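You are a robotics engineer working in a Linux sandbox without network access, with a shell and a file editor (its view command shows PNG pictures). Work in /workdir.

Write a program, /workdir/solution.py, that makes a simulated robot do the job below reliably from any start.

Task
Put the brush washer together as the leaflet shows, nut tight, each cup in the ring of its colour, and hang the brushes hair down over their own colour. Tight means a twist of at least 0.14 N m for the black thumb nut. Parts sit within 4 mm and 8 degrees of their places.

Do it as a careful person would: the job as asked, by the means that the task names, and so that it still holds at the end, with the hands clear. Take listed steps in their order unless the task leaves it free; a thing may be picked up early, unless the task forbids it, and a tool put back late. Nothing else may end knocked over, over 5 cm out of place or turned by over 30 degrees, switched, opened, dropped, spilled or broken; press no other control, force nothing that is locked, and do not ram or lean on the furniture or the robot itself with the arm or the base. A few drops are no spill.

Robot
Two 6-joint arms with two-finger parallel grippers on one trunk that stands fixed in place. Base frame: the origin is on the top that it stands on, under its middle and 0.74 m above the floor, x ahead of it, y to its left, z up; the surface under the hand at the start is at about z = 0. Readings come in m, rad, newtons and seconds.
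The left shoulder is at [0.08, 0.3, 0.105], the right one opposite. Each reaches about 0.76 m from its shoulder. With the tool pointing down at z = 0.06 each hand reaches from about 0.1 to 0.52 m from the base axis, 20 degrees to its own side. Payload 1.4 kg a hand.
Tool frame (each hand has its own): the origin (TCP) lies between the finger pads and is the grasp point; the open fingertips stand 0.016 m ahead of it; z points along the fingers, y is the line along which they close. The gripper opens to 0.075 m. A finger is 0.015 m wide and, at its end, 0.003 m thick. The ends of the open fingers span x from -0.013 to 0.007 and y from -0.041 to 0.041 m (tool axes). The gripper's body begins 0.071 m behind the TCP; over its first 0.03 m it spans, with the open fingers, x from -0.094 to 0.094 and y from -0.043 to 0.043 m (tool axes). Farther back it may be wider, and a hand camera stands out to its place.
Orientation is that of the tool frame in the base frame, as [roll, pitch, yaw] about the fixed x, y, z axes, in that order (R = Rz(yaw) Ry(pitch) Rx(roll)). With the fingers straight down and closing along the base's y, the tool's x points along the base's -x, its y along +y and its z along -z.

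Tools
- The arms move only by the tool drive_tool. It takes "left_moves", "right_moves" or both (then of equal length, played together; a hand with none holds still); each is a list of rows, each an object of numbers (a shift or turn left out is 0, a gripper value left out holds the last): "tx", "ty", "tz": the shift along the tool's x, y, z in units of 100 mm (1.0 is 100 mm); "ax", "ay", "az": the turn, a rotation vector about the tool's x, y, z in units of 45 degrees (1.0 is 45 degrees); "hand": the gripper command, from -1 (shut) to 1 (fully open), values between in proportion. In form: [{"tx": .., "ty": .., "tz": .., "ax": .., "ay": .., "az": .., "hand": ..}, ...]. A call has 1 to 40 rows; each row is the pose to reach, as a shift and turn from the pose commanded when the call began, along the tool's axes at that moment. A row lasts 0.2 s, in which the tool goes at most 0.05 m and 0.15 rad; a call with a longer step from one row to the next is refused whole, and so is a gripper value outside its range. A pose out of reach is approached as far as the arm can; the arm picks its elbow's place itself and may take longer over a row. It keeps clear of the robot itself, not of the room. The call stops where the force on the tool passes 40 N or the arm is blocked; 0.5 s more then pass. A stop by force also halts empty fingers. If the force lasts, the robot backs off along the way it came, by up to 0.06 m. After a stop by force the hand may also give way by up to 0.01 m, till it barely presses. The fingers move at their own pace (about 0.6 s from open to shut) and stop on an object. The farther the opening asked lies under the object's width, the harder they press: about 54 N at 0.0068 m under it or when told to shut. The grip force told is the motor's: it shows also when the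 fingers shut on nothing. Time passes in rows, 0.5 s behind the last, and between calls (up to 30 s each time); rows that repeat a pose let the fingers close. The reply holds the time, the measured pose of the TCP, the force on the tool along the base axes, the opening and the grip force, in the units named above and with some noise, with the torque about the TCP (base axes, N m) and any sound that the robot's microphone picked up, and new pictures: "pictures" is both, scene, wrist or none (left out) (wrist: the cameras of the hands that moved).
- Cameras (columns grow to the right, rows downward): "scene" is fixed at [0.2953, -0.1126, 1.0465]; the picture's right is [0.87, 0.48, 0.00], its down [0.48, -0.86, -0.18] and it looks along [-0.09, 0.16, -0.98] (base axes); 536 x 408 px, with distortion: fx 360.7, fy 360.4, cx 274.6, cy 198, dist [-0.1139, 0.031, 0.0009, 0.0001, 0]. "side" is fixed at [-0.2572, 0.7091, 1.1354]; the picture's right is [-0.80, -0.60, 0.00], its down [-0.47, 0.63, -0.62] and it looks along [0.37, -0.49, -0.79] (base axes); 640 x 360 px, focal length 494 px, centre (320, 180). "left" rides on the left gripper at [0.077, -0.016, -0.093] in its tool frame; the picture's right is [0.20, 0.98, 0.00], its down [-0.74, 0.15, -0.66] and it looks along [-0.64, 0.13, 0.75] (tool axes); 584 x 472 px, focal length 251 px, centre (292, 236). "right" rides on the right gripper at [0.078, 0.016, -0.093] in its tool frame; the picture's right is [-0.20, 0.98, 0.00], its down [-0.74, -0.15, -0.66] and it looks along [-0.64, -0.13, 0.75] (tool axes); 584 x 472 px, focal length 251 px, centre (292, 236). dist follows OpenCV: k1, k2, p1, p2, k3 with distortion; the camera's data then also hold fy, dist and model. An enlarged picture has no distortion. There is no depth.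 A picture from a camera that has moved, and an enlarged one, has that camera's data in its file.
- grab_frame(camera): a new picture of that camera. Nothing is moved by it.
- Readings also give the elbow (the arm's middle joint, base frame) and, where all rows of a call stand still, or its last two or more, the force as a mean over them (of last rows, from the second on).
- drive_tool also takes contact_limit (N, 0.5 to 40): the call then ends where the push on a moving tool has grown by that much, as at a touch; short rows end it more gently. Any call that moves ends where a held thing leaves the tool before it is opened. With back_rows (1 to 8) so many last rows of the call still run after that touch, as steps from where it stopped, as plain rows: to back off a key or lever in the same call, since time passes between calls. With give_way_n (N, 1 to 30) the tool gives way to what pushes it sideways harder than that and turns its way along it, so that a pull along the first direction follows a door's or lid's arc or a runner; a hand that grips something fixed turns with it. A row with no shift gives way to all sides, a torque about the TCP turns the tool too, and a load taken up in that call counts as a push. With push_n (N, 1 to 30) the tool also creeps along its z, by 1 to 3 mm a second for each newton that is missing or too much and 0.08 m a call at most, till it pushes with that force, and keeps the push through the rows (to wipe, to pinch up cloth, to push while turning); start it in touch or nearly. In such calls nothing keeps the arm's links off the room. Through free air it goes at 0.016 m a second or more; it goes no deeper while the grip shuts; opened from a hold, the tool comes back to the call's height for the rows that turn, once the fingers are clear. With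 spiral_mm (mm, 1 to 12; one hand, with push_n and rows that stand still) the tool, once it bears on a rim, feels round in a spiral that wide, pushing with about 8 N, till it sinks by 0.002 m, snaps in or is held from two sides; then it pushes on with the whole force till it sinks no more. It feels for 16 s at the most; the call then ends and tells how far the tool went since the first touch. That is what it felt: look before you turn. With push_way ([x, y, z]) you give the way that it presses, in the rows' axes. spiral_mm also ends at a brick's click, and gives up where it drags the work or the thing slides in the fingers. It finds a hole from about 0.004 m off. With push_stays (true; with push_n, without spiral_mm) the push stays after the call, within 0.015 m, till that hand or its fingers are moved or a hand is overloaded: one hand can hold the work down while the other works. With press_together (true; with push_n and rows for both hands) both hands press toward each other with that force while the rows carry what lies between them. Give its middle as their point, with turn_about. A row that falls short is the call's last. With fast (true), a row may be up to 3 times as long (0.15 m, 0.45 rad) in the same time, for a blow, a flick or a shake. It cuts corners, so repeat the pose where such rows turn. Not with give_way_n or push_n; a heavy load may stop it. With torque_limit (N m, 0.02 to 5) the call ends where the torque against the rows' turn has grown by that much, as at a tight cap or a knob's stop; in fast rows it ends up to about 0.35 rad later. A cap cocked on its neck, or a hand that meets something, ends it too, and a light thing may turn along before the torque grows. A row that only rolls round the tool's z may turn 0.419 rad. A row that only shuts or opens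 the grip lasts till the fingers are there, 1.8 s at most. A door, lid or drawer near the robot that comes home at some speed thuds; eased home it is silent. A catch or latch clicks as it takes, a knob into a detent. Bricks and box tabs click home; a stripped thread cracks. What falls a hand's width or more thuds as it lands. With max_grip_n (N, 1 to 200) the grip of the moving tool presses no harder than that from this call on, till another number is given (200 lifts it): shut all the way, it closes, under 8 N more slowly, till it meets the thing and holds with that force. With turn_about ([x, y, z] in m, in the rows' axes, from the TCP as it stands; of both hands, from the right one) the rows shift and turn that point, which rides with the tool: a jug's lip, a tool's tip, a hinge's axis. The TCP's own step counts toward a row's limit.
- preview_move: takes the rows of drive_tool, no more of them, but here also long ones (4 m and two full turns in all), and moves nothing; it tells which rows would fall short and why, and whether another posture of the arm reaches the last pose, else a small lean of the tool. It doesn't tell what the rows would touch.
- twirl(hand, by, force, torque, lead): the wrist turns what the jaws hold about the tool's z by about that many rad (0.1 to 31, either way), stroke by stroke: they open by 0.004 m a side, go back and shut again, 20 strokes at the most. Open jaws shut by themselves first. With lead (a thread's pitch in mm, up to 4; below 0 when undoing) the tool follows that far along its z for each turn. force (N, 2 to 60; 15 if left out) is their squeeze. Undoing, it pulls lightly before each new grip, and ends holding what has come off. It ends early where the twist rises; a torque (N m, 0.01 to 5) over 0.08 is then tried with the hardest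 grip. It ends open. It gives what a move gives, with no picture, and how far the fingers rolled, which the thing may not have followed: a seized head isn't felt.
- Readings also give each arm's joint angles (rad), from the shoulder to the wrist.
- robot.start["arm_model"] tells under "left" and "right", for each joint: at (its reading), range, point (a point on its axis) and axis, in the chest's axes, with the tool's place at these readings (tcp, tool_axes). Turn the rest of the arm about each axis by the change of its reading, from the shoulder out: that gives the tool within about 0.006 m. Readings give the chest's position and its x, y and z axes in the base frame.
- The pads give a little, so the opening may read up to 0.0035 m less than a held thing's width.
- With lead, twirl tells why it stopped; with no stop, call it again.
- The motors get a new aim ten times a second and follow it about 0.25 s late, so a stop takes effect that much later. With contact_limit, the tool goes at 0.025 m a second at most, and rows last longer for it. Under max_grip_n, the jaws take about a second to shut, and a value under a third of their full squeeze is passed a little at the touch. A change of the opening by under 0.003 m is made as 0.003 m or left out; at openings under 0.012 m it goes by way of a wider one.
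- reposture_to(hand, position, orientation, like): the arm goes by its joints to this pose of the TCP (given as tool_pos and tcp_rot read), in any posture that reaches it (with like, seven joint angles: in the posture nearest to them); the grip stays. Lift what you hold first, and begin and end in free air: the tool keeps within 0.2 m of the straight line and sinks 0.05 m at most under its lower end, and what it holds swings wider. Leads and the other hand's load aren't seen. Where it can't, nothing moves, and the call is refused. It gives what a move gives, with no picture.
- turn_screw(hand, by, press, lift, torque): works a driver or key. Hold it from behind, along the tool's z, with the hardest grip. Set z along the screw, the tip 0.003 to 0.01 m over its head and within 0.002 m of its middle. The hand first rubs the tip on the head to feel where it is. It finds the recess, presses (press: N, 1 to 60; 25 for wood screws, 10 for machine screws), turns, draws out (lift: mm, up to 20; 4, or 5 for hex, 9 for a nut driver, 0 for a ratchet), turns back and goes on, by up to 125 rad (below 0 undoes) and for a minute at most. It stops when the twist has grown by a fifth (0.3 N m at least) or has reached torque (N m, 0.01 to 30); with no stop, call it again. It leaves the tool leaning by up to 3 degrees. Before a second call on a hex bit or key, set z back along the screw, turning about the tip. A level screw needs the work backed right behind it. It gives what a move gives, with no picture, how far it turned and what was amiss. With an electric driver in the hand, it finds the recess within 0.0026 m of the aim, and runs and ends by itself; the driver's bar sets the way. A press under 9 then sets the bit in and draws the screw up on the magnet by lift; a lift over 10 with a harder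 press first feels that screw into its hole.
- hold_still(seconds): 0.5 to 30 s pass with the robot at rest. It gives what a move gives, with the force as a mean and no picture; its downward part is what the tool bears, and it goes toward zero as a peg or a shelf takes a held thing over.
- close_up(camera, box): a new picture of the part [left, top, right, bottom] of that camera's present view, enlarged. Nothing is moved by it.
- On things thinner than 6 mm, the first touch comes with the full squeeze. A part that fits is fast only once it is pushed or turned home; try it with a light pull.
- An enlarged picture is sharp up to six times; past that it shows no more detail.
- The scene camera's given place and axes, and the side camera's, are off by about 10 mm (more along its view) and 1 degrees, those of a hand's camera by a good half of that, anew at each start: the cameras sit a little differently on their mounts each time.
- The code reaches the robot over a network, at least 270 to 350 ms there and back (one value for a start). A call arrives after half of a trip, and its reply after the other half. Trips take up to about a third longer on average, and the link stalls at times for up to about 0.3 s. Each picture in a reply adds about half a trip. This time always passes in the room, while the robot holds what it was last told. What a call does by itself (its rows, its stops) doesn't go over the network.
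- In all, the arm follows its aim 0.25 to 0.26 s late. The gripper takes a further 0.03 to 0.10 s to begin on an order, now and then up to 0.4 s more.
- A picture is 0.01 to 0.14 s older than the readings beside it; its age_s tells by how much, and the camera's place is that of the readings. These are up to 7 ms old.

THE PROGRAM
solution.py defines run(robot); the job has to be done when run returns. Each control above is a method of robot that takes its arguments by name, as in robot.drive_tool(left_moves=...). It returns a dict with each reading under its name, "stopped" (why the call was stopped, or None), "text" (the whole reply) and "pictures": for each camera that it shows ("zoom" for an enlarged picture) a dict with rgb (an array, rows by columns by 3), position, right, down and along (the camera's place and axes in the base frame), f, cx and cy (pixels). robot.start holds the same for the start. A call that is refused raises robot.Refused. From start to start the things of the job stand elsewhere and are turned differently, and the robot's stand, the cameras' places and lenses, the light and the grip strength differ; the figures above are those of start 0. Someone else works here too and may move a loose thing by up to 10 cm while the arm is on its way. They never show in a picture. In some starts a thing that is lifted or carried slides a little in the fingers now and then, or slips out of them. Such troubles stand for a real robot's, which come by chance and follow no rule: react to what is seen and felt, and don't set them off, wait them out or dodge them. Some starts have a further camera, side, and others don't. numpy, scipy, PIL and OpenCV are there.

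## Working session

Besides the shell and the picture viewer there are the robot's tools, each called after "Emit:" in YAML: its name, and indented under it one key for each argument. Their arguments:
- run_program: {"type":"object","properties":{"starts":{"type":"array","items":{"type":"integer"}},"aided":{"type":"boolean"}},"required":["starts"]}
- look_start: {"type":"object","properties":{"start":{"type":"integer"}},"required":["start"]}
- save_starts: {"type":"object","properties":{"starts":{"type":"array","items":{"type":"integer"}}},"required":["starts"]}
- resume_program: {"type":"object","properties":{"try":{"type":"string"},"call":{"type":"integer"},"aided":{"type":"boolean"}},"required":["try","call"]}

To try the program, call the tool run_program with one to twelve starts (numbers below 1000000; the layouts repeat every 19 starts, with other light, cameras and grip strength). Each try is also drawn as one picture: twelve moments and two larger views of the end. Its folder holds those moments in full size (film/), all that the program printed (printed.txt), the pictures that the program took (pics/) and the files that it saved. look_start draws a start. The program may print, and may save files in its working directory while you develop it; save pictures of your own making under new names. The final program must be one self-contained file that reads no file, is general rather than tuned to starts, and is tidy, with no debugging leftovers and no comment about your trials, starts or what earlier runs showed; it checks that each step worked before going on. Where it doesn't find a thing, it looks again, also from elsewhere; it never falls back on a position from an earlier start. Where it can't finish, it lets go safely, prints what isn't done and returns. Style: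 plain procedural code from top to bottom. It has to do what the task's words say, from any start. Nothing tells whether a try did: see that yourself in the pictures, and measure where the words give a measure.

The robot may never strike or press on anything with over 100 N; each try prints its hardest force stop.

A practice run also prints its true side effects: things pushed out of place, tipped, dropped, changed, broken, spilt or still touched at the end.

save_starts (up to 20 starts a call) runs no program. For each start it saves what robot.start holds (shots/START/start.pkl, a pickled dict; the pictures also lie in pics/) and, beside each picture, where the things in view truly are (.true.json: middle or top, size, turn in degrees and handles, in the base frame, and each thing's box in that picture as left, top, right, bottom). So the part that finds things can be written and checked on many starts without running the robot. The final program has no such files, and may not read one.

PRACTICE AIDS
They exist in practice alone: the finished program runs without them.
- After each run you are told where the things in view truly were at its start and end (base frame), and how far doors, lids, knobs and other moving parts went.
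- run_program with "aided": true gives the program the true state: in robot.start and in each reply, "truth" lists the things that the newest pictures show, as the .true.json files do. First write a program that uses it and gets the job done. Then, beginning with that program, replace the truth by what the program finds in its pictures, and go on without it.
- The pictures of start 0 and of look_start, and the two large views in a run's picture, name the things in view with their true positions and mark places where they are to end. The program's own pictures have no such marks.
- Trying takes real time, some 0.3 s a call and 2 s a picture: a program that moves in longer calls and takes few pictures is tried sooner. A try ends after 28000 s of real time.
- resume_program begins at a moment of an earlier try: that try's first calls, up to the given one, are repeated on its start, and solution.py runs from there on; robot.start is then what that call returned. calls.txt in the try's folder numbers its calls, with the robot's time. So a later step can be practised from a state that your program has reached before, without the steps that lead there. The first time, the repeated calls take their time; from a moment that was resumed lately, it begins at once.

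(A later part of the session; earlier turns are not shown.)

```bash
cd /workdir; cat src/1_head.py src/2_arm.py
```

```text
"""Put the brush washer together and hang the brushes.

Things are found by fitting their outlines to pictures: first with the scene
camera, then from close by with a hand's camera. Each arm is calibrated on its
own fingers and on the washer's base. Lengths are in m and angles in rad,
except in the tables of shapes, which are in mm. Poses are 4 x 4 matrices.
"""
import cv2
import numpy as np
from scipy.optimize import least_squares
from scipy.spatial import Delaunay
from scipy.spatial.transform import Rotation

MM = 1e-3
DEG = np.pi / 180
UP = np.array([0.0, 0.0, 1.0])
HANDS = ("left", "right")
COLOURS = ("blue", "red", "yellow")

CELL = {}    # the robot, its scene camera and the random numbers of the planner
ARMS = {}    # for each hand: calibration, joint angles, opening and what it holds
THINGS = {}  # for each thing: kind, colour, pose and, once fitted in, its seat on the base


class Trouble(Exception):
    """A step did not work as planned."""


# ---------------------------------------------------------------- geometry

def frame(R=np.eye(3), p=np.zeros(3)):
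    """Pose from a rotation and a position; either may be a stack."""
    R, p = np.asarray(R), np.asarray(p)
    T = np.zeros(np.broadcast_shapes(R.shape[:-2], p.shape[:-1]) + (4, 4))
    T[..., :3, :3], T[..., :3, 3], T[..., 3, 3] = R, p, 1
    return T


def spin(axis, angle):
    """Rotation about the x, y or z axis (0, 1, 2)."""
    i, j = (axis + 1) % 3, (axis + 2) % 3
    R = np.zeros(np.shape(angle) + (3, 3))
    R[..., axis, axis] = 1
    R[..., i, i] = R[..., j, j] = np.cos(angle)
    R[..., j, i], R[..., i, j] = np.sin(angle), -np.sin(angle)
    return R


def nudge(x):
    """Pose from a shift and a rotation vector."""
    x = np.asarray(x, float)
    return frame(Rotation.from_rotvec(x[..., 3:]).as_matrix(), x[..., :3])


def gap(A, B):
    """Shift and rotation vector that lead from pose A to pose B, in A's axes."""
    D = np.linalg.inv(A) @ B
    return np.concatenate([D[..., :3, 3], Rotation.from_matrix(D[..., :3, :3]).as_rotvec()], -1)


def carry(T, points):
    """Points given in the frame T, in the frame that T is given in."""
    return np.asarray(points) @ T[:3, :3].T + T[:3, 3]


def shifted(T, shift):
    return frame(p=shift) @ T


def pointing_down(yaw, tilt):
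    """Tool axes with the fingers down, tilted away from the hand's camera."""
    return spin(2, yaw) @ np.diag([-1.0, 1.0, -1.0]) @ spin(1, -np.asarray(tilt))


def length(v):
    return np.linalg.norm(v, axis=-1)


def heading(v):
    return np.arctan2(v[..., 1], v[..., 0])


def unit(v):
    return v / length(v)[..., None]


def other_hand(hand):
    return HANDS[1 - HANDS.index(hand)]


def grid_of(*axes):
    """All combinations of the given values, one to a row."""
    return np.stack(np.meshgrid(*axes, indexing="ij"), -1).reshape(-1, len(axes))


# ---------------------------------------------------------------- arm

SHOULDERS = {"left": np.array([0.06, 0.3, 0.105]), "right": np.array([0.06, -0.3, 0.105])}
LOWEST = np.array([-2.5, -1.536, 0.035, -1.536, -1.536, -2.059])
HIGHEST = np.array([2.5, 2.059, 3.054, 1.536, 1.536, 2.059])
FRICTION = np.array([4, 8, 8, 5, 8, 6]) * 1e-3  # how far each joint trails its command
READY = np.array([0, 0.45, 1.3, 1.4, 0, 0])
RESTS = {"left": np.array([1.85, 0.15, 1.45, 1.35, 0, 0]),
         "right": np.array([-0.9, -0.35, 1.75, 1.25, 0, 0])}
MOUNTS = {"left": nudge([0.07751, -0.0161, -0.09337, -0.59918, -0.48836, 1.30371]),
          "right": nudge([0.0776, 0.01614, -0.09269, -0.51459, -0.63262, 1.68974])}
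WIDEST = 0.075
STRETCHED = 0.4  # elbow angle under which the arm is too straight for fine work


def links(q):
    """Frames of upper arm, forearm, wrist and tool, from the shoulder's axis."""
    swing, shoulder, elbow, pitch, yaw, roll = np.moveaxis(np.asarray(q), -1, 0)
    upper = frame(spin(2, swing)) @ frame(spin(1, shoulder), [0.02, 0, 0])
    fore = upper @ frame(spin(1, elbow - np.pi / 2), [0, 0, 0.264])
    wrist = fore @ frame(spin(1, pitch), [0.245, 0, 0.06])
    hand = wrist @ frame(spin(2, yaw) @ spin(1, np.pi / 2) @ spin(2, roll), [0.074, 0, 0])
    return upper, fore, wrist, hand @ frame(p=[0.044, 0, 0.1663])


def angles(T):
    """Joint angles for a tool pose from the shoulder's axis; NaN out of reach."""
    W = T[..., :3, 3] - 0.1663 * T[..., :3, 2] - 0.044 * T[..., :3, 0]
    swing = heading(W)
    R = spin(2, -swing) @ T[..., :3, :3]
    yaw = np.arcsin(np.clip(R[..., 1, 2], -1, 1))
    slope = (np.arctan2(-R[..., 2, 2], R[..., 0, 2]) + np.pi / 2) % (2 * np.pi) - np.pi / 2
    rest = spin(1, -np.pi / 2) @ spin(2, -yaw) @ spin(1, -slope) @ R
    out = length(W[..., :2]) - 0.02 - 0.074 * np.cos(slope)
    high = W[..., 2] + 0.074 * np.sin(slope)
    a, b, d = 0.264, np.hypot(0.245, 0.06), np.hypot(out, high)
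    with np.errstate(invalid="ignore"):
        shoulder = np.arctan2(out, high) - np.arccos((a * a + d * d - b * b) / (2 * a * d))
    fore = np.arctan2(a * np.cos(shoulder) - high, out - a * np.sin(shoulder)) + np.arctan2(0.06, 0.245)
    return np.stack([swing, shoulder, fore - shoulder + np.pi / 2, slope - fore, yaw,
                     heading(rest[..., :, 0])], -1)


def tool_pose(hand, q=None):
    """Where the tool truly is at these joint readings (the present ones if left out)."""
    arm = ARMS[hand]
    return shifted(links((arm["q"] if q is None else q) + arm["offsets"])[3], arm["origin"])


def joints_for(hand, T):
    """The joint readings at which the tool truly has this pose."""
    return angles(shifted(T, -ARMS[hand]["origin"])) - ARMS[hand]["offsets"]


def joint_room(q):
    """Angle to the nearest joint limit."""
    return np.nan_to_num(np.minimum(q - LOWEST, HIGHEST - q).min(-1), nan=-1)


def take_readings(reply):
    for hand in HANDS:
        R = Rotation.from_euler("xyz", reply[hand + "_tcp_rot"]).as_matrix()
        ARMS[hand]["q"] = angles(frame(R, reply[hand + "_tool_pos"] - SHOULDERS[hand]))
        ARMS[hand]["width"] = reply[hand + "_width"]
        ARMS[hand]["posture"] = list(reply[hand + "_joint angles"])
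    return reply


def forget_aim(hand):
    """After a stop the commanded pose lies about where the tool has got to."""
    ARMS[hand].update(aim=ARMS[hand]["q"], way=np.zeros(6), aim_known=False)


def drive(hand, aims, opening=None, **limits):
    """Command these joint angles, one set to a row. Returns why it ended early, or None."""
    arm = ARMS[hand]
    for first in range(0, len(aims), 40):
        part = np.clip(aims[first:first + 40], LOWEST, HIGHEST)
        steps = gap(links(arm["aim"])[3], links(part)[3]) / ([0.1] * 3 + [45 * DEG] * 3)
        rows = [dict(zip(("tx", "ty", "tz", "ax", "ay", "az"), step.tolist())) for step in steps]
        if opening is not None:
            rows = [dict(row, hand=float(2 * opening / WIDEST - 1)) for row in rows]
        reply = take_readings(CELL["robot"].drive_tool(**{hand + "_moves": rows}, **limits))
        arm["aim"] = part[-1]
        dev_reply(hand, reply)  #DEV
        if reply["stopped"] or np.abs(arm["aim"] - arm["q"]).max() > 0.06:
            forget_aim(hand)
            return reply["stopped"] or "the arm fell short"
    return None


def follow(hand, path, opening=None, **limits):
    """Move through these joint angles, leading each joint by what its friction holds it back."""
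    arm = ARMS[hand]
    aims, last = [], arm["q"]
    for q in path:
        moving = np.abs(q - last) > 0.0015
        arm["way"] = np.where(moving, np.sign(q - last), arm["way"])
        last = np.where(moving, q, last)
        aims.append(q + FRICTION * arm["way"])
    return drive(hand, np.array(aims), opening, **limits)


def joint_line(a, b, pace=1.0):
    """Joint angles from a to b, in steps that fit into one row each."""
    poses = links(np.linspace(a, b, 21))[3]
    steps = gap(poses[:-1], poses[1:])
    count = 20 * max(length(steps[:, :3]).max() / 0.035, length(steps[:, 3:]).max() / 0.105) / pace
    return np.linspace(a, b, int(count) + 2)[1:]


def straight_line(hand, start, goal, step=0.008):
    """Joint angles that take the tool along a straight line."""
    way = gap(start, goal)
    count = int(max(length(way[:3]) / step, length(way[3:]) / 0.06)) + 1
    return joints_for(hand, start @ nudge(np.outer(np.arange(1, count + 1) / count, way)))


def slide(hand, goal, step=0.008, **limits):
    """Move the tool straight to the goal. Returns why it ended early, or None."""
    path = straight_line(hand, tool_pose(hand), goal, step)
    if joint_room(path).min() < -0.06:
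        raise Trouble("the pose is out of reach")
    return follow(hand, path, **limits)


def settle(hand, goal, within, **limits):
    """Slide down to the goal, and come in anew until the readings agree with it."""
    for tries_left in (3, 2, 1, 0):
        stop = slide(hand, goal, 0.006, **limits)
        miss = np.abs(tool_pose(hand)[:3, 3] - goal[:3, 3])
        if stop or not tries_left or (miss < np.multiply(within, MM)).all():
            return stop
        arm = ARMS[hand]
        arm.update(aim=arm["aim"] + 0.4 * (arm["q"] - joints_for(hand, goal)), aim_known=False)
        slide(hand, shifted(goal, 0.005 * UP), 0.006)


def renew_aim(hand):
    """Command the present pose outright, so that rows count from a known pose again."""
    arm = ARMS[hand]
    q = np.clip(arm["q"], LOWEST + 0.02, HIGHEST - 0.02)
    T = shifted(links(q)[3], SHOULDERS[hand])
    try:
        take_readings(CELL["robot"].reposture_to(
            hand=hand, position=T[:3, 3].tolist(), like=arm["posture"],
            orientation=Rotation.from_matrix(T[:3, :3]).as_euler("xyz").tolist()))
        arm.update(aim=q, aim_known=True)
    except CELL["robot"].Refused:
        forget_aim(hand)


def set_fingers(hand, opening, force=200):
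    drive(hand, np.array([ARMS[hand]["aim"]] * 2), opening, max_grip_n=force)
    return ARMS[hand]["width"]
```

```bash
cd /workdir; cat src/3_room.py src/5_plan.py
```

```text
# ---------------------------------------------------------------- shapes and clearance

def tube(inner, outer, bottom, top, at=np.eye(4)):
    return at, True, np.array([inner, outer, bottom, top]) * MM


def block(half_x, half_y, bottom, top, at=np.eye(4)):
    return at, False, np.array([half_x, half_y, bottom, top]) * MM


def around(k, radius=0.0):
    """Frame on the k-th of the washer's three spokes."""
    return frame(spin(2, k * 120 * DEG)) @ frame(p=[radius * MM, 0, 0])


HEADROOM = 0.045  # on its way the arm keeps over whatever may stand on the table
LEAFLET_LEAN = frame(spin(1, 30 * DEG))
SOLIDS = {
    "base": [tube(0, 91.6, 0, 12), tube(8.5, 17, 12, 36)] + [tube(28, 32, 12, 18.5, around(k, 52)) for k in range(3)],
    "cup": [tube(25, 27, 0, 45), tube(0, 26, 0, 4)],
    "grid": [tube(0, 22, 0, 7), tube(0, 3, 7, 40), tube(0, 6, 40, 54)],
    "post": [tube(0, 8, 3, 94), tube(0, 6, 94, 111), tube(0, 3, 111, 126)],
    "hanger": [tube(6.5, 16.5, 0, 20)] + [block(13, 9, 0, 9.5, around(k, 28)) for k in range(3)]
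    + [block(12, 27, 0, 10, around(k, 52)) for k in range(3)],
    "nut": [tube(3, 13.5, 6, 16), tube(0, 7.5, 0, 6)],
    "brush": [tube(0, 4, 10, 24), tube(0, 5, 24, 140), tube(0, 9.5, 71.5, 76.5), tube(0, 3, 140, 170)],
    "leaflet": [block(5, 215, 0, 325, LEAFLET_LEAN)],
}
# Balls (x, y, z, radius) that enclose a thing while it is carried.
BULK = {
    "cup": [[14 * np.cos(a), 14 * np.sin(a), z, 16] for a in np.arange(6) * 60 * DEG for z in (13, 32)],
    "grid": [[15 * np.cos(a), 15 * np.sin(a), 5, 9] for a in np.arange(6) * 60 * DEG] + [[0, 0, 25, 6]],
    "post": [[0, 0, z, 9] for z in range(8, 125, 11)],
    "hanger": [[*(spin(2, k * 120 * DEG) @ [x, y, 7]), 13] for k in range(3)
               for x, y in ((10, 0), (30, 0), (52, 0), (52, 18), (52, -18))],
    "nut": [[0, 0, 10, 14]],
    "brush": [[0, 0, z, 6] for z in range(5, 170, 8)],
}
# One finger, layer by layer: z, from x, to x, thickness.
FINGER = [(14.5, -6.2, 6.2, 3), (10.5, -10, 6.5, 3.6), (6, -13, 7, 4.2), (1, -17, 7, 4.8), (-4.5, -21, 7.5, 5.4),
          (-11, -25, 8, 6), (-18, -30, 8, 9), (-27, -37, 8, 13), (-38, -53, 8, 17.5), (-50, -76, 9, 23),
          (-62, -94, 12, 27)]
FINGER_BALLS = np.array([[x, t / 2, z, t / 2] for z, a, b, t in FINGER
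                         for x in np.linspace(a + t / 2, b - t / 2, int((b - a) / max(t, 5)) + 1)]) * MM
PALM_BALLS = np.array([[x, y, -77, 19] for x in (-78, -53, -28, -4) for y in (-32, -11, 11, 32)]
                      + [[-44, 0, -112, 38], [-44, 0, -140, 38], [-44, 0, -166, 42]]) * MM
LINK_BALLS = [np.array(balls) * MM for balls in (
    [[0, 0, z, 42] for z in (70, 120, 170, 220, 264)],
    [[x, 0, 60, 42] for x in (40, 90, 140, 190)],
    [[0, 0, 0, 50], [35, 0, 40, 42], [74, 0, 60, 44]])]


def hand_balls(hand, opening, camera=True):
    """Balls that fill the hand, in the tool's frame; the fingers' come first."""
    finger = FINGER_BALLS + [0, opening / 2, 0, 0]
    balls = [finger, finger * [1, -1, 1, 1], PALM_BALLS]
    if camera:
        lens = ARMS[hand]["mount"][:3, 3]
        balls += [np.c_[np.linspace([-0.015, 0, -0.125], lens, 6)[1:], [0.009] * 4 + [0.023]]]
    return np.concatenate(balls)


def placed_balls(T, balls):
    """Balls given in the frame T, or in each of a stack of frames."""
    centres = balls[:, :3] @ np.swapaxes(T[..., :3, :3], -1, -2) + T[..., None, :3, 3]
    return np.concatenate([centres, np.broadcast_to(balls[:, 3:], centres.shape[:-1] + (1,))], -1)


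def robot_balls(hand, q, balls):
    """The arm's own balls and the given ones of its hand, in the base frame."""
    frames = [shifted(T, ARMS[hand]["origin"]) for T in links(q + ARMS[hand]["offsets"])]
    return np.concatenate([placed_balls(T, b) for T, b in zip(frames, LINK_BALLS + [balls])], -2)


def solids_of(kind, pose):
    return [(pose @ at, round_, size) for at, round_, size in SOLIDS[kind]]


def body_of(kind, pose):
    """Points that span the thing."""
    corners = [carry(at, grid_of([-(b if round_ else a), b if round_ else a], [-b, b], [bottom, top]))
               for at, round_, (a, b, bottom, top) in solids_of(kind, pose)]
    return np.vstack(corners)


def fixed_solids():
    """Camera mast, the arms' feet and the rack under the brushes."""
    solids = [tube(0, 58, 0, 80), tube(0, 32, 0, 620, frame(spin(1, -17 * DEG))),
              block(80, 60, 540, 720, frame(p=[-0.11, 0, 0]))]
    solids += [tube(0, 52, 0, 135, frame(p=SHOULDERS[hand] * [1, 1, 0])) for hand in HANDS]
    return solids + CELL["rack"]


def known_solids(without=()):
    solids = fixed_solids()
    for name, thing in THINGS.items():
        if thing["pose"] is not None and name not in without:
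            solids += solids_of(thing["kind"], thing["pose"])
    return solids


def distance_to(solid, points):
    at, round_, (a, b, bottom, top) = solid
    x, y, z = ((points - at[:3, 3]) @ at[:3, :3]).T
    if round_:
        side = np.hypot(x, y) - b
        side = np.maximum(side, a - b - side) if a else side
    else:
        side = outside(np.abs(x) - a, np.abs(y) - b)
    return outside(side, np.maximum(bottom - z, z - top))


def outside(a, b):
    """Distance to a corner, from the distances to its two faces."""
    return np.hypot(np.maximum(a, 0), np.maximum(b, 0)) + np.minimum(np.maximum(a, b), 0)


def clearance(hand, q, opening, load=None, without=(), floor=0.0, alone=False):
    """Least free distance round the arm for each row of q.

    load: kind and pose in the tool of what it carries. alone: the other arm will be at rest.
    """
    balls = hand_balls(hand, opening)
    if load:
        balls = np.concatenate([balls, placed_balls(load[1], np.array(BULK[load[0]]) * MM)])
    body = robot_balls(hand, q, balls)
    arm_count = body.shape[1] - len(balls)
    centres, radii = body[..., :3].reshape(-1, 3), body[..., 3].ravel()
    free = np.minimum(centres[:, 2] - floor, 0.70 - centres[:, 0]).clip(max=0.08)
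    if THINGS["leaflet"]["pose"] is not None:
        others = block(60, 500, 0, 300, THINGS["leaflet"]["pose"] @ frame(p=[0, -0.7, 0]) @ LEAFLET_LEAN
                       @ frame(p=[0.05, 0, 0]))
        free = np.minimum(free, distance_to(others, centres))
    upper_arm = np.tile(np.arange(body.shape[1]) < len(LINK_BALLS[0]), len(body))
    for solid in known_solids(without):
        at, _, size = solid
        offset = centres - at[:3, 3]
        reach = np.hypot(size[:2].max() * 1.5, size[3]) + 0.07
        near = np.flatnonzero((np.einsum("ij,ij->i", offset, offset) < reach ** 2) & ~upper_arm)
        free[near] = np.minimum(free[near], distance_to(solid, centres[near]))
    free = (free - radii).reshape(body.shape[:2]).min(1)
    palm = body[:, arm_count + 2 * len(FINGER_BALLS):, None]
    other = other_hand(hand)
    own = body[:, None, :len(LINK_BALLS[0]) + 2]
    beside = robot_balls(other, RESTS[other] if alone else ARMS[other]["q"], PALM_BALLS[-3:])
    for a, b in ((palm, own), (body[:, ::3, None], beside + [0, 0, 0, 0.04])):
        free = np.minimum(free, (length(a[..., :3] - b[..., :3]) - a[..., 3] - b[..., 3]).min((1, 2)) - 0.008)
    return free


def route(hand, goal):
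    """Waypoints in joint angles from here to the goal, round everything that is known."""
    arm, rng = ARMS[hand], CELL["rng"]
    load = arm["holds"] and (THINGS[arm["holds"]]["kind"], arm["grip"])
    ends = np.array([arm["q"], goal])
    end_room = clearance(hand, ends, arm["width"], load, floor=HEADROOM)

    def free(a, b):
        q = np.linspace(a, b, int(np.abs(b - a).max() / 0.025) + 2)
        needed = (end_room - 0.002 + 0.06 * length(q[:, None] - ends)).min(1).clip(max=0.02)
        return all((clearance(hand, q[k::4], arm["width"], load, floor=HEADROOM) > needed[k::4]).all()
                   for k in (0, 2, 1, 3) if k < len(q))

    if free(*ends):
        return [goal]
    trees = [[[ends[0]]], [[ends[1]]]]
    for count in range(500):
        tree, other = trees[count % 2], trees[1 - count % 2]
        target = ends[0] + rng.uniform(-0.2, 1.2) * (goal - ends[0]) + rng.normal([0, -0.25, 0.1, 0, 0, 0], 0.3)
        target = np.clip(target, LOWEST + 0.05, HIGHEST - 0.05)
        branch = min(tree, key=lambda chain: length(chain[-1] - target))
        step = branch[-1] + (target - branch[-1]) * min(1, rng.uniform(0.2, 0.8) / length(target - branch[-1]))
        if not free(branch[-1], step):
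            continue
        tree.append(branch + [step])
        meeting = min(other, key=lambda chain: length(chain[-1] - step))
        if free(step, meeting[-1]):
            path = (tree[-1] + meeting[::-1])[::1 if count % 2 == 0 else -1]
            short, at = [], 0
            while at < len(path) - 1:
                at = next(k for k in range(len(path) - 1, at, -1) if k == at + 1 or free(path[at], path[k]))
                short.append(path[at])
            return short
    raise Trouble("no free way to the pose")


def travel(hand, goal, opening=None):
    """Go to these joint angles through free air, setting the fingers on the way."""
    arm = ARMS[hand]
    if joint_room(goal) < -0.06:
        raise Trouble("the pose is out of reach")
    arm["watches"] = None
    if not arm["aim_known"]:
        renew_aim(hand)
    path = [arm["q"]]
    for waypoint in route(hand, goal):
        line = joint_line(path[-1], waypoint, 0.75 if arm["holds"] else 1.0)
        path += [*line, waypoint]
    stop = follow(hand, path[1:], opening)
    check_hold(hand)
    if stop:
        raise Trouble(f"the {hand} arm was stopped on its way: {stop}")


# ---------------------------------------------------------------- grasps

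# at: place of the grip on the thing's axis; below: how far the fingertips reach under it;
# width and open: finger opening on the thing and on the way to it; force: squeeze in N;
# depth: how far the thing goes into its seat; turns: its equal turns about its axis;
# twist: how many degrees it may turn about that axis as the fingers close.
GRIPS = {
    "cup": dict(at=[35], below=11, width=54, open=75, force=14, depth=7, turns=24, twist=0),
    "grid": dict(at=[47], below=8, width=12, open=30, force=20, depth=41, turns=24, twist=0),
    "post": dict(at=[80, 68], below=6, width=18.4, open=38, force=45, depth=24, turns=6, twist=8),
    "hanger": dict(at=[16.5], below=5, width=33, open=50, force=35, depth=32, turns=3, twist=3),
    "nut": dict(at=[11], below=5.5, width=28, open=46, force=25, depth=6, turns=24, twist=0),
    "brush": dict(at=[94, 132], below=7, width=10.5, open=24, force=30, depth=71.5, turns=36, twist=0),
}
HOVER = 0.065
NUT_HOME = frame(p=[0, 0, 0.020])  # the tight nut on the hanger; it is set on 6 mm higher
NUT_TWIST = 0.22  # N m


def is_lying(pose):
    return abs(pose[2, 2]) < 0.5


def holding_poses(kind, pose, yaw, tilt, at):
    """Tool poses with these headings and tilts that hold the thing at these places on its axis."""
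    R = pointing_down(yaw, tilt)
    points = pose[:3, 3] + at[:, None] * pose[:3, 2]
    below = np.minimum(GRIPS[kind]["below"] * MM, points[:, 2] - 0.002)
    bite = 0.016 - (below - 0.0062 * np.abs(np.sin(tilt))) / np.cos(tilt)
    return frame(R, points - bite[:, None] * R[:, :, 2])


def grasp_poses(kind, pose):
    """Tool poses that hold the thing where it stands or lies, and their tilts."""
    if is_lying(pose):
        yaws, tilts = heading(pose[:3, 2]) + np.array([0, np.pi]), np.arange(-35, 46, 5)
    else:
        yaws, tilts = np.arange(24) * 15 * DEG, np.array([0, 8, 16, 24, 32, -12])
    yaw, tilt, at = grid_of(yaws, tilts * DEG, np.array(GRIPS[kind]["at"]) * MM).T
    return holding_poses(kind, pose, yaw, tilt, at), tilt


def rating(hand, poses, rises, opening, without, margin=0.02):
    """How well the hand can work at each pose and at these heights over it; under 0 it cannot."""
    q = np.stack([joints_for(hand, shifted(poses, rise * UP)) for rise in rises])
    bent = np.nan_to_num(q[..., 2]).min(0) - STRETCHED
    score = np.minimum((joint_room(q).min(0) - margin) / 0.2, bent / 0.7).clip(max=1)
    for row in q:
        able = np.flatnonzero(score > 0)
        if len(able):
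            free = clearance(hand, row[able], opening, without=without, alone=True)
            score[able] = np.minimum(score[able], 0.1 + free / 0.01)
    return score


def seat_poses(kind, seat, grip):
    """Tool poses that bring the held thing into its seat, one for each equal turn."""
    turns = 1 if is_lying(seat) else GRIPS[kind]["turns"]
    return seat @ frame(spin(2, np.arange(turns) * 2 * np.pi / turns)) @ np.linalg.inv(grip)


def best_seat_pose(hand, name, seat, grip):
    """Best way to set the held thing down: (rating, tool pose)."""
    kind = THINGS[name]["kind"]
    poses = seat_poses(kind, seat, grip)
    on_washer = seat[2, 3] > 0.008 and not is_lying(seat)
    opening = (GRIPS[kind]["width"] + 11) * MM
    top = GRIPS[kind]["depth"] * MM + 0.008 if on_washer else 0.03
    score = rating(hand, poses, (0, top / 2, top), opening, [name])
    to_middle = THINGS["base"]["pose"][:2, 3] - seat[:2, 3]
    score = np.where(score > 0, score + 0.02 * (1 - poses[:, :2, 0] @ to_middle / 0.3), score)
    return score.max(), poses[score.argmax()]


def within_reach(hand, tool):
    """The pose, or one with the held thing in the same place and the tool tilted until the arm can reach it."""
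    grip = ARMS[hand]["grip"]
    point = (tool @ grip)[:3, 3]
    sideways = np.cross(point - SHOULDERS[hand], UP) / length((point - SHOULDERS[hand])[:2])
    for tilt in np.arange(0, 26) * DEG:
        pose = frame(p=point) @ nudge(np.r_[0, 0, 0, tilt * sideways]) @ frame(p=-point) @ tool
        if joint_room(joints_for(hand, pose)) > 0.005:
            return pose
    raise Trouble("the pose is out of reach")


def best_grasp(name, pose, seat):
    """Best way to take a thing from its pose to a seat: (rating, hand, pose in the tool)."""
    kind = THINGS[name]["kind"]
    poses, tilts = grasp_poses(kind, pose)
    best = (0, None, None)
    for hand in HANDS:
        score = rating(hand, poses, (0, 0.025, HOVER), GRIPS[kind]["open"] * MM, [name])
        if not is_lying(pose):
            score -= 0.3 * np.abs(tilts) * score.clip(0)
        tried = set()
        for k in np.argsort(-score):
            if score[k] <= best[0]:
                break
            if tilts[k] in tried and GRIPS[kind]["turns"] > 6 and not is_lying(pose):
                continue
            tried.add(tilts[k])
            grip = np.linalg.inv(poses[k]) @ pose
            total = score[k] * (1 - abs(tilts[k]) if seat is None else min(1, best_seat_pose(hand, name, seat, grip)[0]))
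            if total > best[0]:
                best = (total, hand, grip)
    return best


def best_stroke(pose):
    """The hand and the tool poses for a long clockwise turn round the nut, with little tilt."""
    best = (0, None, None)
    for hand in HANDS:
        for tilt in np.array([0, 5, 10, 16, 24, -8, -16]) * DEG:
            poses = holding_poses("nut", pose, *grid_of(-np.arange(80) * 0.12, tilt, GRIPS["nut"]["at"][0] * MM).T)
            able = rating(hand, poses, [0.0], GRIPS["nut"]["open"] * MM, ["nut"], margin=0.04) > 0
            for run in np.split(np.arange(len(poses)), np.flatnonzero(np.diff(able)) + 1):
                run = run[max(0, len(run) // 2 - 13):][:26]
                best = max(best, (able[run].sum() * (1 - abs(tilt)), hand, poses[run]), key=lambda item: item[0])
    if best[0] < 4:
        raise Trouble("no hand can turn the nut")
    return best[1:]


def relay_spot(hand, name, seat):
    """A free pose on the table where this hand can set the held thing down and a hand can take it to its seat."""
    kind, grip = THINGS[name]["kind"], ARMS[hand]["grip"]
    turns = resting_poses(kind)
    if kind == "brush":
        turns = shifted(turns, -0.0125 * UP)
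    if is_lying(turns[0]):
        turns = turns[::4] @ frame(spin(2, heading(-grip[2, :3]) - heading(turns[0, 2, :3])))
    spots = frame(p=grid_of(np.arange(0.14, 0.5, 0.03), np.arange(-0.15, 0.46, 0.03), [0.0]))
    spots = (spots[:, None] @ turns[:1 if not is_lying(turns[0]) else None]).reshape(-1, 4, 4)
    balls = placed_balls(spots, np.array(BULK[kind]) * MM)
    centres = balls[..., :3].reshape(-1, 3)
    free = np.min([distance_to(solid, centres) for solid in known_solids([name])], 0) - balls[..., 3].ravel()
    free[Delaunay(CELL["area"]).find_simplex(centres[:, :2]) < 0] = 0
    spots = spots[free.reshape(len(spots), -1).min(1) > 0.022]
    if is_lying(turns[0]) and len(spots):
        spots = spots[joint_room(joints_for(hand, spots @ np.linalg.inv(grip))) > 0.05]
    best, order = (0, None), CELL["rng"].permutation(len(spots))
    for spot in spots[order[:60]]:
        score = min(1, best_seat_pose(hand, name, spot, grip)[0])
        if score > best[0]:
            score *= best_grasp(name, spot, seat)[0]
            best = max(best, (score, spot), key=lambda item: item[0])
        if best[0] > 0.6:
            break
    if best[1] is None:
        raise Trouble(f"there is no place to lay the {name} down")
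    dev_note("relay", name, best[0], best[1][:3, 3] / MM, heading(best[1][:3, 2]) / DEG)  #DEV
    return best[1]
```

```bash
cd /workdir; cat src/6_job.py src/7_run.py
```

```text
# ---------------------------------------------------------------- looking round

def rest(hand):
    if np.abs(ARMS[hand]["q"] - RESTS[hand]).max() > 0.1:
        travel(hand, RESTS[hand])


def work_with(hand):
    """Make room for this hand."""
    rest(other_hand(hand))


def survey():
    """Find all things with the scene camera, whose height is taken from the size of the base."""
    for hand in HANDS:
        rest(hand)
    view = scene_view()
    base = search_table(view, "base", unknown_height=True)
    if base is not None:
        sight = base[:3, 3] - view["pose"][:3, 3]
        view["pose"] = CELL["scene"] = shifted(view["pose"], -sight * base[2, 3] / sight[2])
    THINGS["leaflet"]["pose"] = find_leaflet(view)
    for kind in ("base", "cup", "grid", "hanger", "brush", "post", "nut"):
        for name, thing in THINGS.items():
            if thing["kind"] == kind:
                thing["pose"] = search_table(view, name)
        if kind == "brush":
            note_rack()
    CELL["area"] = [thing["pose"][:2, 3] for name, thing in THINGS.items()
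                    if thing["pose"] is not None and name != "leaflet"]
    dev_survey(view)  #DEV


def tie_frames(hand):
    """Make the scene camera agree with the left arm on where the base is, and the right arm with both."""
    rest(hand)
    base = THINGS["base"]["pose"]
    seen = search_table(scene_view(base[:3, 3]), "base")
    if seen is None or length((base - seen)[:2, 3]) > 0.05 or abs(gap(seen, base)[5]) > 8 * DEG:
        return
    dev_note("align", gap(seen, base) / ([MM] * 3 + [DEG] * 3))  #DEV
    if hand == "left":
        change = level(base) @ np.linalg.inv(level(seen))
        CELL["scene"] = change @ CELL["scene"]
        CELL["rack"] = [(change @ at, *shape) for at, *shape in CELL["rack"]]
        for name, thing in THINGS.items():
            if name != "base" and thing["pose"] is not None:
                thing["pose"] = change @ thing["pose"]
    else:
        arm, change = ARMS[hand], level(seen) @ np.linalg.inv(level(base))
        arm["origin"] = carry(change, arm["origin"])
        arm["offsets"][0] += heading(change[:3, 0])
        note_pose("base", change @ base)


def find(name):
    """Look for a thing that is not where it was: from above, then with the hands' cameras."""
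    thing = THINGS[name]
    for hand in HANDS:
        rest(hand)
    last = thing["pose"] if thing["pose"] is not None else thing["last"]
    pose = None if last is None else search_table(scene_view(last[:3, 3]), name)
    if pose is None:
        pose = search_table(scene_view(), name)
    spots = grid_of([0.2, 0.42], [-0.2, 0.05, 0.3, 0.48], [0.0])
    for spot in sorted(spots, key=lambda spot: 0 if last is None else length(spot - last[:3, 3])):
        if pose is None:
            hand = HANDS[spot[1] < 0]
            work_with(hand)
            travel(hand, viewpoints(hand, spot, 1, (0.25, 0.35))[0])
            pose = search_table(hand_view(hand), name)
    if pose is None:
        raise Trouble(f"the {name} is nowhere to be seen")
    note_pose(name, pose)
    thing["lost"] = False


def look_at(hand, name, view=None):
    """Take the thing's pose from the hand's camera. Returns how far it is from where it was thought to be."""
    thing = THINGS[name]
    before = thing["pose"]
    margin = grid_of([-0.02, 0.02], [-0.02, 0.02], [0.0])[:, None]
    pose = search_near(view or framed_view(hand, np.vstack(body_of(thing["kind"], before) + margin), 2), name)
    if pose is None:
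        thing["lost"] = True
        raise Trouble(f"the {name} is not where it was")
    note_pose(name, pose)
    dev_seen(name, before, pose)  #DEV
    return length(gap(before, pose) * [1, 1, 1, 0, 0, 0]) + 0.06 * length(gap(before, pose)[3:])


def grip_pivot(hand):
    """Frame at the grip, in the tool's: z along the held thing, y across the fingers."""
    arm = ARMS[hand]
    axis, origin = arm["grip"][:3, 2], arm["grip"][:3, 3]
    across = np.cross([0, 1, 0], axis) / length(np.cross([0, 1, 0], axis))
    pads = np.array([0, 0, 0.008])
    return frame(np.array([across, np.cross(axis, across), axis]).T, origin + axis * (axis @ (pads - origin)))


def look_in_hand(hand, views):
    """Take from the pictures how the held thing sits in the fingers."""
    arm, tool = ARMS[hand], tool_pose(hand)
    thing = THINGS[arm["holds"]]
    sights, solids = [(view, thing) for view in views], known_solids([arm["holds"]])
    spread = [2, 0.4 if len(views) == 1 else 1, 2, 0.7, 3, GRIPS[thing["kind"]]["twist"]]
    pivot, held = tool @ grip_pivot(hand), tool @ arm["grip"]
    pose, share = fit(sights, held, spread, pivot, solids, reach=4)
    if share < 0.75:
        steps = np.arange(-0.012, 0.0121, 0.0015)
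        shifts = grid_of(steps, [0.0], steps) @ pivot[:3, :3].T
        trials = [(pivot @ frame(spin(1, turn * DEG)) @ np.linalg.inv(pivot) @ held, shifts) for turn in range(-24, 25, 3)]
        for start in [start for view in views for start in scan(view, thing, trials, 0.0015, keep=2)]:
            other = fit(sights, start, spread, pivot, solids)
            if other[1] > share + 0.1:
                pose, share = other
    dev_held(hand, views, pose, share, gap(pivot, pose @ np.linalg.inv(held) @ pivot))  #DEV
    if share > 0.4:
        arm["grip"] = np.linalg.inv(tool) @ pose


# ---------------------------------------------------------------- taking and setting down

def check_hold(hand):
    """Raise if the thing has left the fingers."""
    arm = ARMS[hand]
    name = arm["holds"]
    if name and arm["width"] < 0.55 * GRIPS[THINGS[name]["kind"]]["width"] * MM:
        THINGS[name].update(last=tool_pose(hand) @ arm["grip"], lost=True)
        arm["holds"] = None
        raise Trouble(f"the {name} has slipped out of the fingers")


def pick(hand, name, grip):
    arm, thing = ARMS[hand], THINGS[name]
    sizes = GRIPS[thing["kind"]]
    work_with(hand)
    hover = shifted(thing["pose"] @ np.linalg.inv(grip), HOVER * UP)
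    travel(hand, joints_for(hand, hover), sizes["open"] * MM)
    if look_at(hand, name) > 0.02:
        raise Trouble(f"the {name} has been moved")
    tool = thing["pose"] @ np.linalg.inv(grip)
    slide(hand, shifted(tool, 0.7 * HOVER * UP))
    settle(hand, tool, (2, 2, 2.5))
    if tool_pose(hand)[2, 3] > tool[2, 3] + 0.005:
        slide(hand, shifted(tool, HOVER * UP))
        raise Trouble(f"the fingers met something on their way down to the {name}")
    width = set_fingers(hand, 0, sizes["force"])
    dev_note("gripped", name, width / MM, gap(tool, tool_pose(hand)) / ([MM] * 3 + [DEG] * 3))  #DEV
    if not -4.5 < width / MM - sizes["width"] < 2:
        set_fingers(hand, sizes["open"] * MM)
        slide(hand, shifted(tool, HOVER * UP))
        raise Trouble(f"the fingers have not got the {name}")
    arm.update(holds=name, grip=np.linalg.inv(tool_pose(hand)) @ thing["pose"])
    arm["grip"] = shifted(arm["grip"], [0, -grip_pivot(hand)[1, 3], 0])
    thing.update(pose=None, seated=False)
    slide(hand, shifted(tool, HOVER * UP), 0.012)
    check_hold(hand)
    look_in_hand(hand, [framed_view(hand, body_of(thing["kind"], tool_pose(hand) @ arm["grip"]))])


def let_go(hand):
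    """Open the fingers a little and draw them clear of the thing."""
    arm, tool = ARMS[hand], tool_pose(hand)
    name = arm["holds"]
    thing = THINGS[name]
    thing["pose"], arm["holds"] = tool @ arm["grip"], None
    set_fingers(hand, min(WIDEST, (GRIPS[thing["kind"]]["width"] + 11) * MM))
    standing_rod = thing["kind"] in ("post", "brush") and not is_lying(thing["pose"])
    ways = [-0.04 * tool[:3, 2], -0.03 * tool[:3, 2] + 0.02 * UP] if standing_rod else \
        [HOVER * UP, 0.045 * UP, 0.03 * UP, 0.015 * UP]
    rooms = [joint_room(joints_for(hand, shifted(tool, way))) for way in ways]
    slide(hand, shifted(tool, ways[np.argmax(np.minimum(rooms, 0))]), 0.01)


def lay_down(hand, spot):
    """Set the held thing on the table, to take it anew."""
    arm = ARMS[hand]
    name = arm["holds"]
    tool = best_seat_pose(hand, name, spot, arm["grip"])[1]
    travel(hand, joints_for(hand, shifted(tool, HOVER * UP)))
    check_hold(hand)
    slide(hand, shifted(tool, 0.012 * UP))
    slide(hand, shifted(tool, -0.0015 * UP), 0.004)
    check_hold(hand)
    dev_note("laid", name, gap(tool, tool_pose(hand)) / ([MM] * 3 + [DEG] * 3))  #DEV
    if tool_pose(hand)[2, 3] > tool[2, 3] + 0.008:
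        slide(hand, shifted(tool, HOVER * UP))
        CELL["rack"].append(tube(0, 30, 0, 30, frame(p=spot[:3, 3] * [1, 1, 0])))
        raise Trouble("something lies on the spot")
    let_go(hand)
    look_at(hand, name)


def seat_of(name):
    thing = THINGS[name]
    return THINGS[thing["host"]]["pose"] @ thing["seat"]


def place_watcher(hand, name):
    """Bring the other hand's camera to where it sees the held thing and its seat from a second side."""
    arm, watcher, kind = ARMS[hand], other_hand(hand), THINGS[name]["kind"]
    entry = carry(seat_of(name), GRIPS[kind]["depth"] * MM * UP)
    spots = np.vstack([carry(tool_pose(hand) @ arm["grip"], np.array(BULK[kind])[:, :3] * MM), [entry] * 4])
    own = unit(entry - (tool_pose(hand) @ arm["mount"])[:3, 3])
    balls = robot_balls(hand, arm["q"], hand_balls(hand, arm["width"]))
    solids = known_solids([name, THINGS[name]["host"]])
    postures = view_postures(watcher, (entry + THINGS["base"]["pose"][:3, 3]) / 2, (0.26, 0.55), (0, 70))
    best = (0, None)
    for q in [ARMS[watcher]["q"]] * (ARMS[watcher]["watches"] == name) + list(postures):
        eye = (tool_pose(watcher, q) @ ARMS[watcher]["mount"])[:3, 3]
        way = unit(entry - eye)
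        score = (1 - hidden(spots, eye, solids, balls).mean()) * abs(np.cross(unit(way * [1, 1, 0]), unit(own * [1, 1, 0]))[2])
        score *= 1 - 0.08 * length(q - ARMS[watcher]["q"])
        best = max(best, (score, q), key=lambda item: item[0])
    dev_note("watcher", len(postures), best[0], best[1])  #DEV
    if best[0] < 0.15:
        rest(watcher)
    elif best[1] is not ARMS[watcher]["q"]:
        travel(watcher, best[1], WIDEST)
        ARMS[watcher]["watches"] = name


def watcher_view(hand, points):
    """A picture of the watching hand's camera, whose place is taken from the washer in it; None if that fails."""
    watcher, base = other_hand(hand), THINGS["base"]
    if not ARMS[watcher]["watches"]:
        return None
    view = framed_view(watcher, np.vstack([points, carry(base["pose"], circle(80, 12, "any", 8)[:, :3] * MM)]))
    seen = search_near(view, "base", loose=True)
    if seen is None:
        return None
    dev_note("watched", DEV["best"][2], gap(base["pose"], seen) / ([MM] * 3 + [DEG] * 3))  #DEV
    return dict(view, pose=base["pose"] @ np.linalg.inv(seen) @ view["pose"])


def sight_seat(hand, name):
    """Look at the washer and the held thing together, from two sides if possible."""
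    thing = THINGS[name]
    host = THINGS[thing["host"]]
    middle = (seat_of(name)[:3, 3] + THINGS["base"]["pose"][:3, 3] + 2 * tool_pose(hand)[:3, 3]) / 4
    views = [hand_view(hand, middle, 1.15)]
    thing["pose"] = tool_pose(hand) @ ARMS[hand]["grip"]
    try:
        look_at(hand, "base", views[0])
        views += filter(None, [watcher_view(hand, body_of(thing["kind"], thing["pose"]))])
        look_in_hand(hand, views)
        thing["pose"] = tool_pose(hand) @ ARMS[hand]["grip"]
        if host["kind"] != "base":
            pose, share = fit([(view, host) for view in views], host["pose"], [1.5, 1.5, 1, 0.5, 0.5, 3],
                              solids=known_solids([thing["host"]]), reach=4)
            dev_checked(views, thing["host"], pose, share, np.r_[(pose - host["pose"])[:3, 3], gap(host["pose"], pose)[5]])  #DEV
            if share > 0.5:
                host["pose"] = pose
    finally:
        thing["pose"] = None


def bring_over_seat(hand, name):
    """Hold the thing just over its seat. Returns the tool's pose with the thing home."""
    arm, depth = ARMS[hand], GRIPS[THINGS[name]["kind"]]["depth"] * MM
    tool = best_seat_pose(hand, name, seat_of(name), arm["grip"])[1]
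    turn = np.linalg.inv(seat_of(name)) @ tool @ arm["grip"]
    work_with(hand)
    travel(hand, joints_for(hand, within_reach(hand, shifted(tool, (depth + 0.02) * UP))))
    place_watcher(hand, name)
    for _ in range(4):
        check_hold(hand)
        sight_seat(hand, name)
        tool = level(seat_of(name), seat_of(name)[2, 3]) @ turn @ np.linalg.inv(arm["grip"])
        above = shifted(tool, (depth + 0.005) * UP)
        off = gap(tool_pose(hand) @ arm["grip"], above @ arm["grip"])
        dev_note("over", name, off / ([MM] * 3 + [DEG] * 3))  #DEV
        if length(off[:2]) > 0.02:
            raise Trouble("the washer has been moved")
        if length(off[:2]) < 0.002 and abs(off[2]) < 0.005 and length(off[3:]) < 2 * DEG:
            return tool
        settle(hand, within_reach(hand, above), (1.2, 1.2, 2.5))
    raise Trouble(f"the {name} does not come to rest over its seat")


def insert(hand, name):
    """Lower the held thing into its seat, trying round about where it does not go in, and let go of it."""
    sizes = GRIPS[THINGS[name]["kind"]]
    depth = sizes["depth"] * MM
    aim = tool = bring_over_seat(hand, name)
    seat = (tool @ ARMS[hand]["grip"])[:3, 3]
    tries = [shifted(turned_about(tool, seat, (k % 3 - 1) * 2.5 * DEG * (sizes["turns"] < 10)),
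                     spin(2, 2.4 * k)[:, 0] * 0.7 * (k + 1.5) ** 0.5 * MM) for k in range(14)]
    for height in (*np.arange(depth - 0.008, 0.004, -0.016), -0.003):
        while lower_to(hand, shifted(aim, height * UP)) > 0.0058:
            lifted = (tool_pose(hand)[2, 3] - tool[2, 3] + 0.004) * UP
            dev_note("blocked", name, height / MM, (tool_pose(hand) - tool)[:3, 3] / MM, np.array(DEV["reply"][hand + "_ft_force"]))  #DEV
            if not tries:
                slide(hand, within_reach(hand, shifted(tool, (depth + 0.015) * UP)))
                raise Trouble(f"the {name} does not go into its seat")
            above, aim = shifted(aim, lifted), tries.pop(0)
            follow(hand, [*straight_line(hand, tool_pose(hand), above, 0.003), joints_for(hand, shifted(aim, lifted))])
    dev_note("lowered", name, (tool_pose(hand) - tool)[:3, 3] / MM, np.array(DEV["reply"][hand + "_ft_force"]))  #DEV
    let_go(hand)
    check_seated(hand, name)


def lower_to(hand, goal):
    """Go down to the goal. Returns by how much the tool stays over it."""
    slide(hand, goal, 0.004)
    check_hold(hand)
    return tool_pose(hand)[2, 3] - goal[2, 3]


def check_seated(hand, name):
    thing = THINGS[name]
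    seat = thing["pose"] = seat_of(name)
    points = body_of(thing["kind"], seat)
    views = [hand_view(hand, core_of(thing["kind"], seat), 1.15)]
    look_at(hand, "base", views[0])
    views += filter(None, [watcher_view(hand, points)])
    turns, seat = GRIPS[thing["kind"]]["turns"], seat_of(name)
    pose, share = fit([(view, thing) for view in views], seat, [2, 2, 2, 2, 2, 3 * (turns < 10)],
                      solids=known_solids([name]), reach=4)
    off = np.r_[pose[:3, 3] - seat[:3, 3], np.arccos(min(1, pose[2, 2]))]
    dev_checked(views, name, pose, share, off)  #DEV
    thing.update(pose=seat, seated=True)


def fit_in(name):
    """Bring one thing to its seat, whatever happens to it on the way."""
    thing = THINGS[name]
    for _ in range(8):
        try:
            dev_mark("begin " + name)  #DEV
            for hand in HANDS:
                if ARMS[hand]["watches"]:
                    rest(hand)
            for needed in ("base", name):
                if THINGS[needed]["lost"] or THINGS[needed]["pose"] is None and holder_of(needed) is None:
                    find(needed)
            hand = holder_of(name)
            if hand is None:
                _, hand, grip = best_grasp(name, thing["pose"], seat_of(name))
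                if hand is None:
                    _, hand, grip = best_grasp(name, thing["pose"], None)
                if hand is None:
                    raise Trouble(f"no hand can take the {name}")
                pick(hand, name, grip)
            if best_seat_pose(hand, name, seat_of(name), ARMS[hand]["grip"])[0] <= 0:
                lay_down(hand, relay_spot(hand, name, seat_of(name)))
                continue
            dev_mark("holding " + name)  #DEV
            insert(hand, name)
            return True
        except Trouble as trouble:
            print(f"{name}: {trouble}")
            dev_trouble(name, trouble)  #DEV
    return False


def holder_of(name):
    return next((hand for hand in HANDS if ARMS[hand]["holds"] == name), None)


def turn_nut(hand, stroke):
    """Grip the nut, turn it through the stroke and go back. Returns the turn, and whether the twist ended it."""
    arm, sizes = ARMS[hand], GRIPS["nut"]
    path = joints_for(hand, stroke)
    gripped = abs(set_fingers(hand, 0, sizes["force"]) / MM - sizes["width"]) < 4
    stop = gripped and follow(hand, path[1:], torque_limit=NUT_TWIST)
    reached = length(path - arm["q"]).argmin()
    dev_note("stroke", reached, len(path), stop, np.array(DEV["reply"][hand + "_moment"]) * 10, np.array(DEV["reply"][hand + "_ft_force"]), (tool_pose(hand) - stroke[reached])[:3, 3] / MM)  #DEV
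    set_fingers(hand, sizes["open"] * MM)
    if not gripped:
        raise Trouble("the fingers have not got the nut")
    if stop:
        renew_aim(hand)
    follow(hand, [*path[reached:0:-2], path[0]], fast=True)
    return abs(gap(stroke[0], stroke[reached])[5]), bool(stop) and "torque" in stop


def tighten():
    """Run the nut down its thread until it twice resists the full twist from the start of a stroke."""
    nut = THINGS["nut"]
    nut["seat"] = NUT_HOME
    hand, stroke = best_stroke(seat_of("nut"))
    work_with(hand)
    ARMS[hand]["grip"] = np.linalg.inv(stroke[0]) @ seat_of("nut")
    travel(hand, joints_for(hand, within_reach(hand, shifted(stroke[0], 0.04 * UP))), GRIPS["nut"]["open"] * MM)
    planned = seat_of("nut")
    if look_at(hand, "base") > 0.02:
        raise Trouble("the washer has been moved")
    stroke = shifted(stroke, (seat_of("nut") - planned)[:3, 3])
    settle(hand, stroke[0], (1.5, 1.5, 2.5))
    firm = turned = 0
    while firm < 2 and turned < 70:
        turn, twisted = turn_nut(hand, stroke)
        firm, turned = (firm + 1) * (twisted and turn < 0.4), turned + max(turn, 0.5)
    dev_note("turned", turned)  #DEV
    return hand, stroke


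# ---------------------------------------------------------------- the job

def start_up(robot):
    cv2.setNumThreads(1)
    pictures = robot.start["pictures"]
    CELL.update(robot=robot, rng=np.random.default_rng(0), rack=[], scene=camera_pose(pictures["scene"]), lenses={
        camera: dict(size=np.array(picture["rgb"].shape[1::-1]), f=picture["f"], centre=np.array([picture["cx"], picture["cy"]]))
        for camera, picture in pictures.items()})
    for hand in HANDS:
        ARMS[hand] = dict(offsets=np.zeros(6), origin=SHOULDERS[hand], mount=MOUNTS[hand], holds=None, grip=None,
                          watches=None)
    take_readings(robot.start)
    for hand in HANDS:
        forget_aim(hand)

    def add(name, kind, colour=None, host=None, seat=None):
        THINGS[name] = dict(kind=kind, colour=colour, host=host, seat=seat, pose=None, last=None, lost=False, seated=False)

    add("leaflet", "leaflet")
    add("base", "base")
    for k, colour in enumerate(COLOURS):
        add(f"{colour} cup", "cup", colour, "base", around(k, 52) @ frame(p=[0, 0, 0.012]))
    for k, colour in enumerate(COLOURS):
        add(f"grid for the {colour} cup", "grid", None, "base", around(k, 52) @ frame(p=[0, 0, 0.016]))
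    add("post", "post", None, "base", frame(p=[0, 0, 0.012]))
    add("hanger", "hanger", None, "post", frame(p=[0, 0, 0.094]))
    add("nut", "nut", None, "hanger", shifted(NUT_HOME, 0.006 * UP))
    for k, colour in enumerate(COLOURS):
        for which, side in zip(("first", "second"), (-1, 1) if k < 2 else (1, -1)):
            add(f"{which} {colour} brush", "brush", colour, "hanger", around(k, 52) @ frame(p=[0, side * 0.015, -0.0615]))


def prepare():
    survey()
    for hand in HANDS:
        work_with(hand)
        for _ in range(4):
            try:
                if THINGS["base"]["pose"] is None or THINGS["base"]["lost"]:
                    find("base")
                calibrate_camera(hand)
                calibrate_arm(hand)
                break
            except Trouble as trouble:
                print(f"{hand} arm: {trouble}")
                dev_trouble("base", trouble)  #DEV
                THINGS["base"]["lost"] = True
        tie_frames(hand)


def assemble():
    """Fit in the things in the leaflet's order. Returns the names of those that are left."""
    order = [name for name, thing in THINGS.items() if thing["host"]]
    for name in order:
        if not THINGS[name]["seated"] and not fit_in(name):
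            break
    return [name for name in order if not THINGS[name]["seated"]]


def run(robot):
    start_up(robot)
    prepare()
    left = assemble()
    for hand in HANDS:
        rest(hand)
    print("Not done: " + ", ".join(left) if left else "All done.")
```

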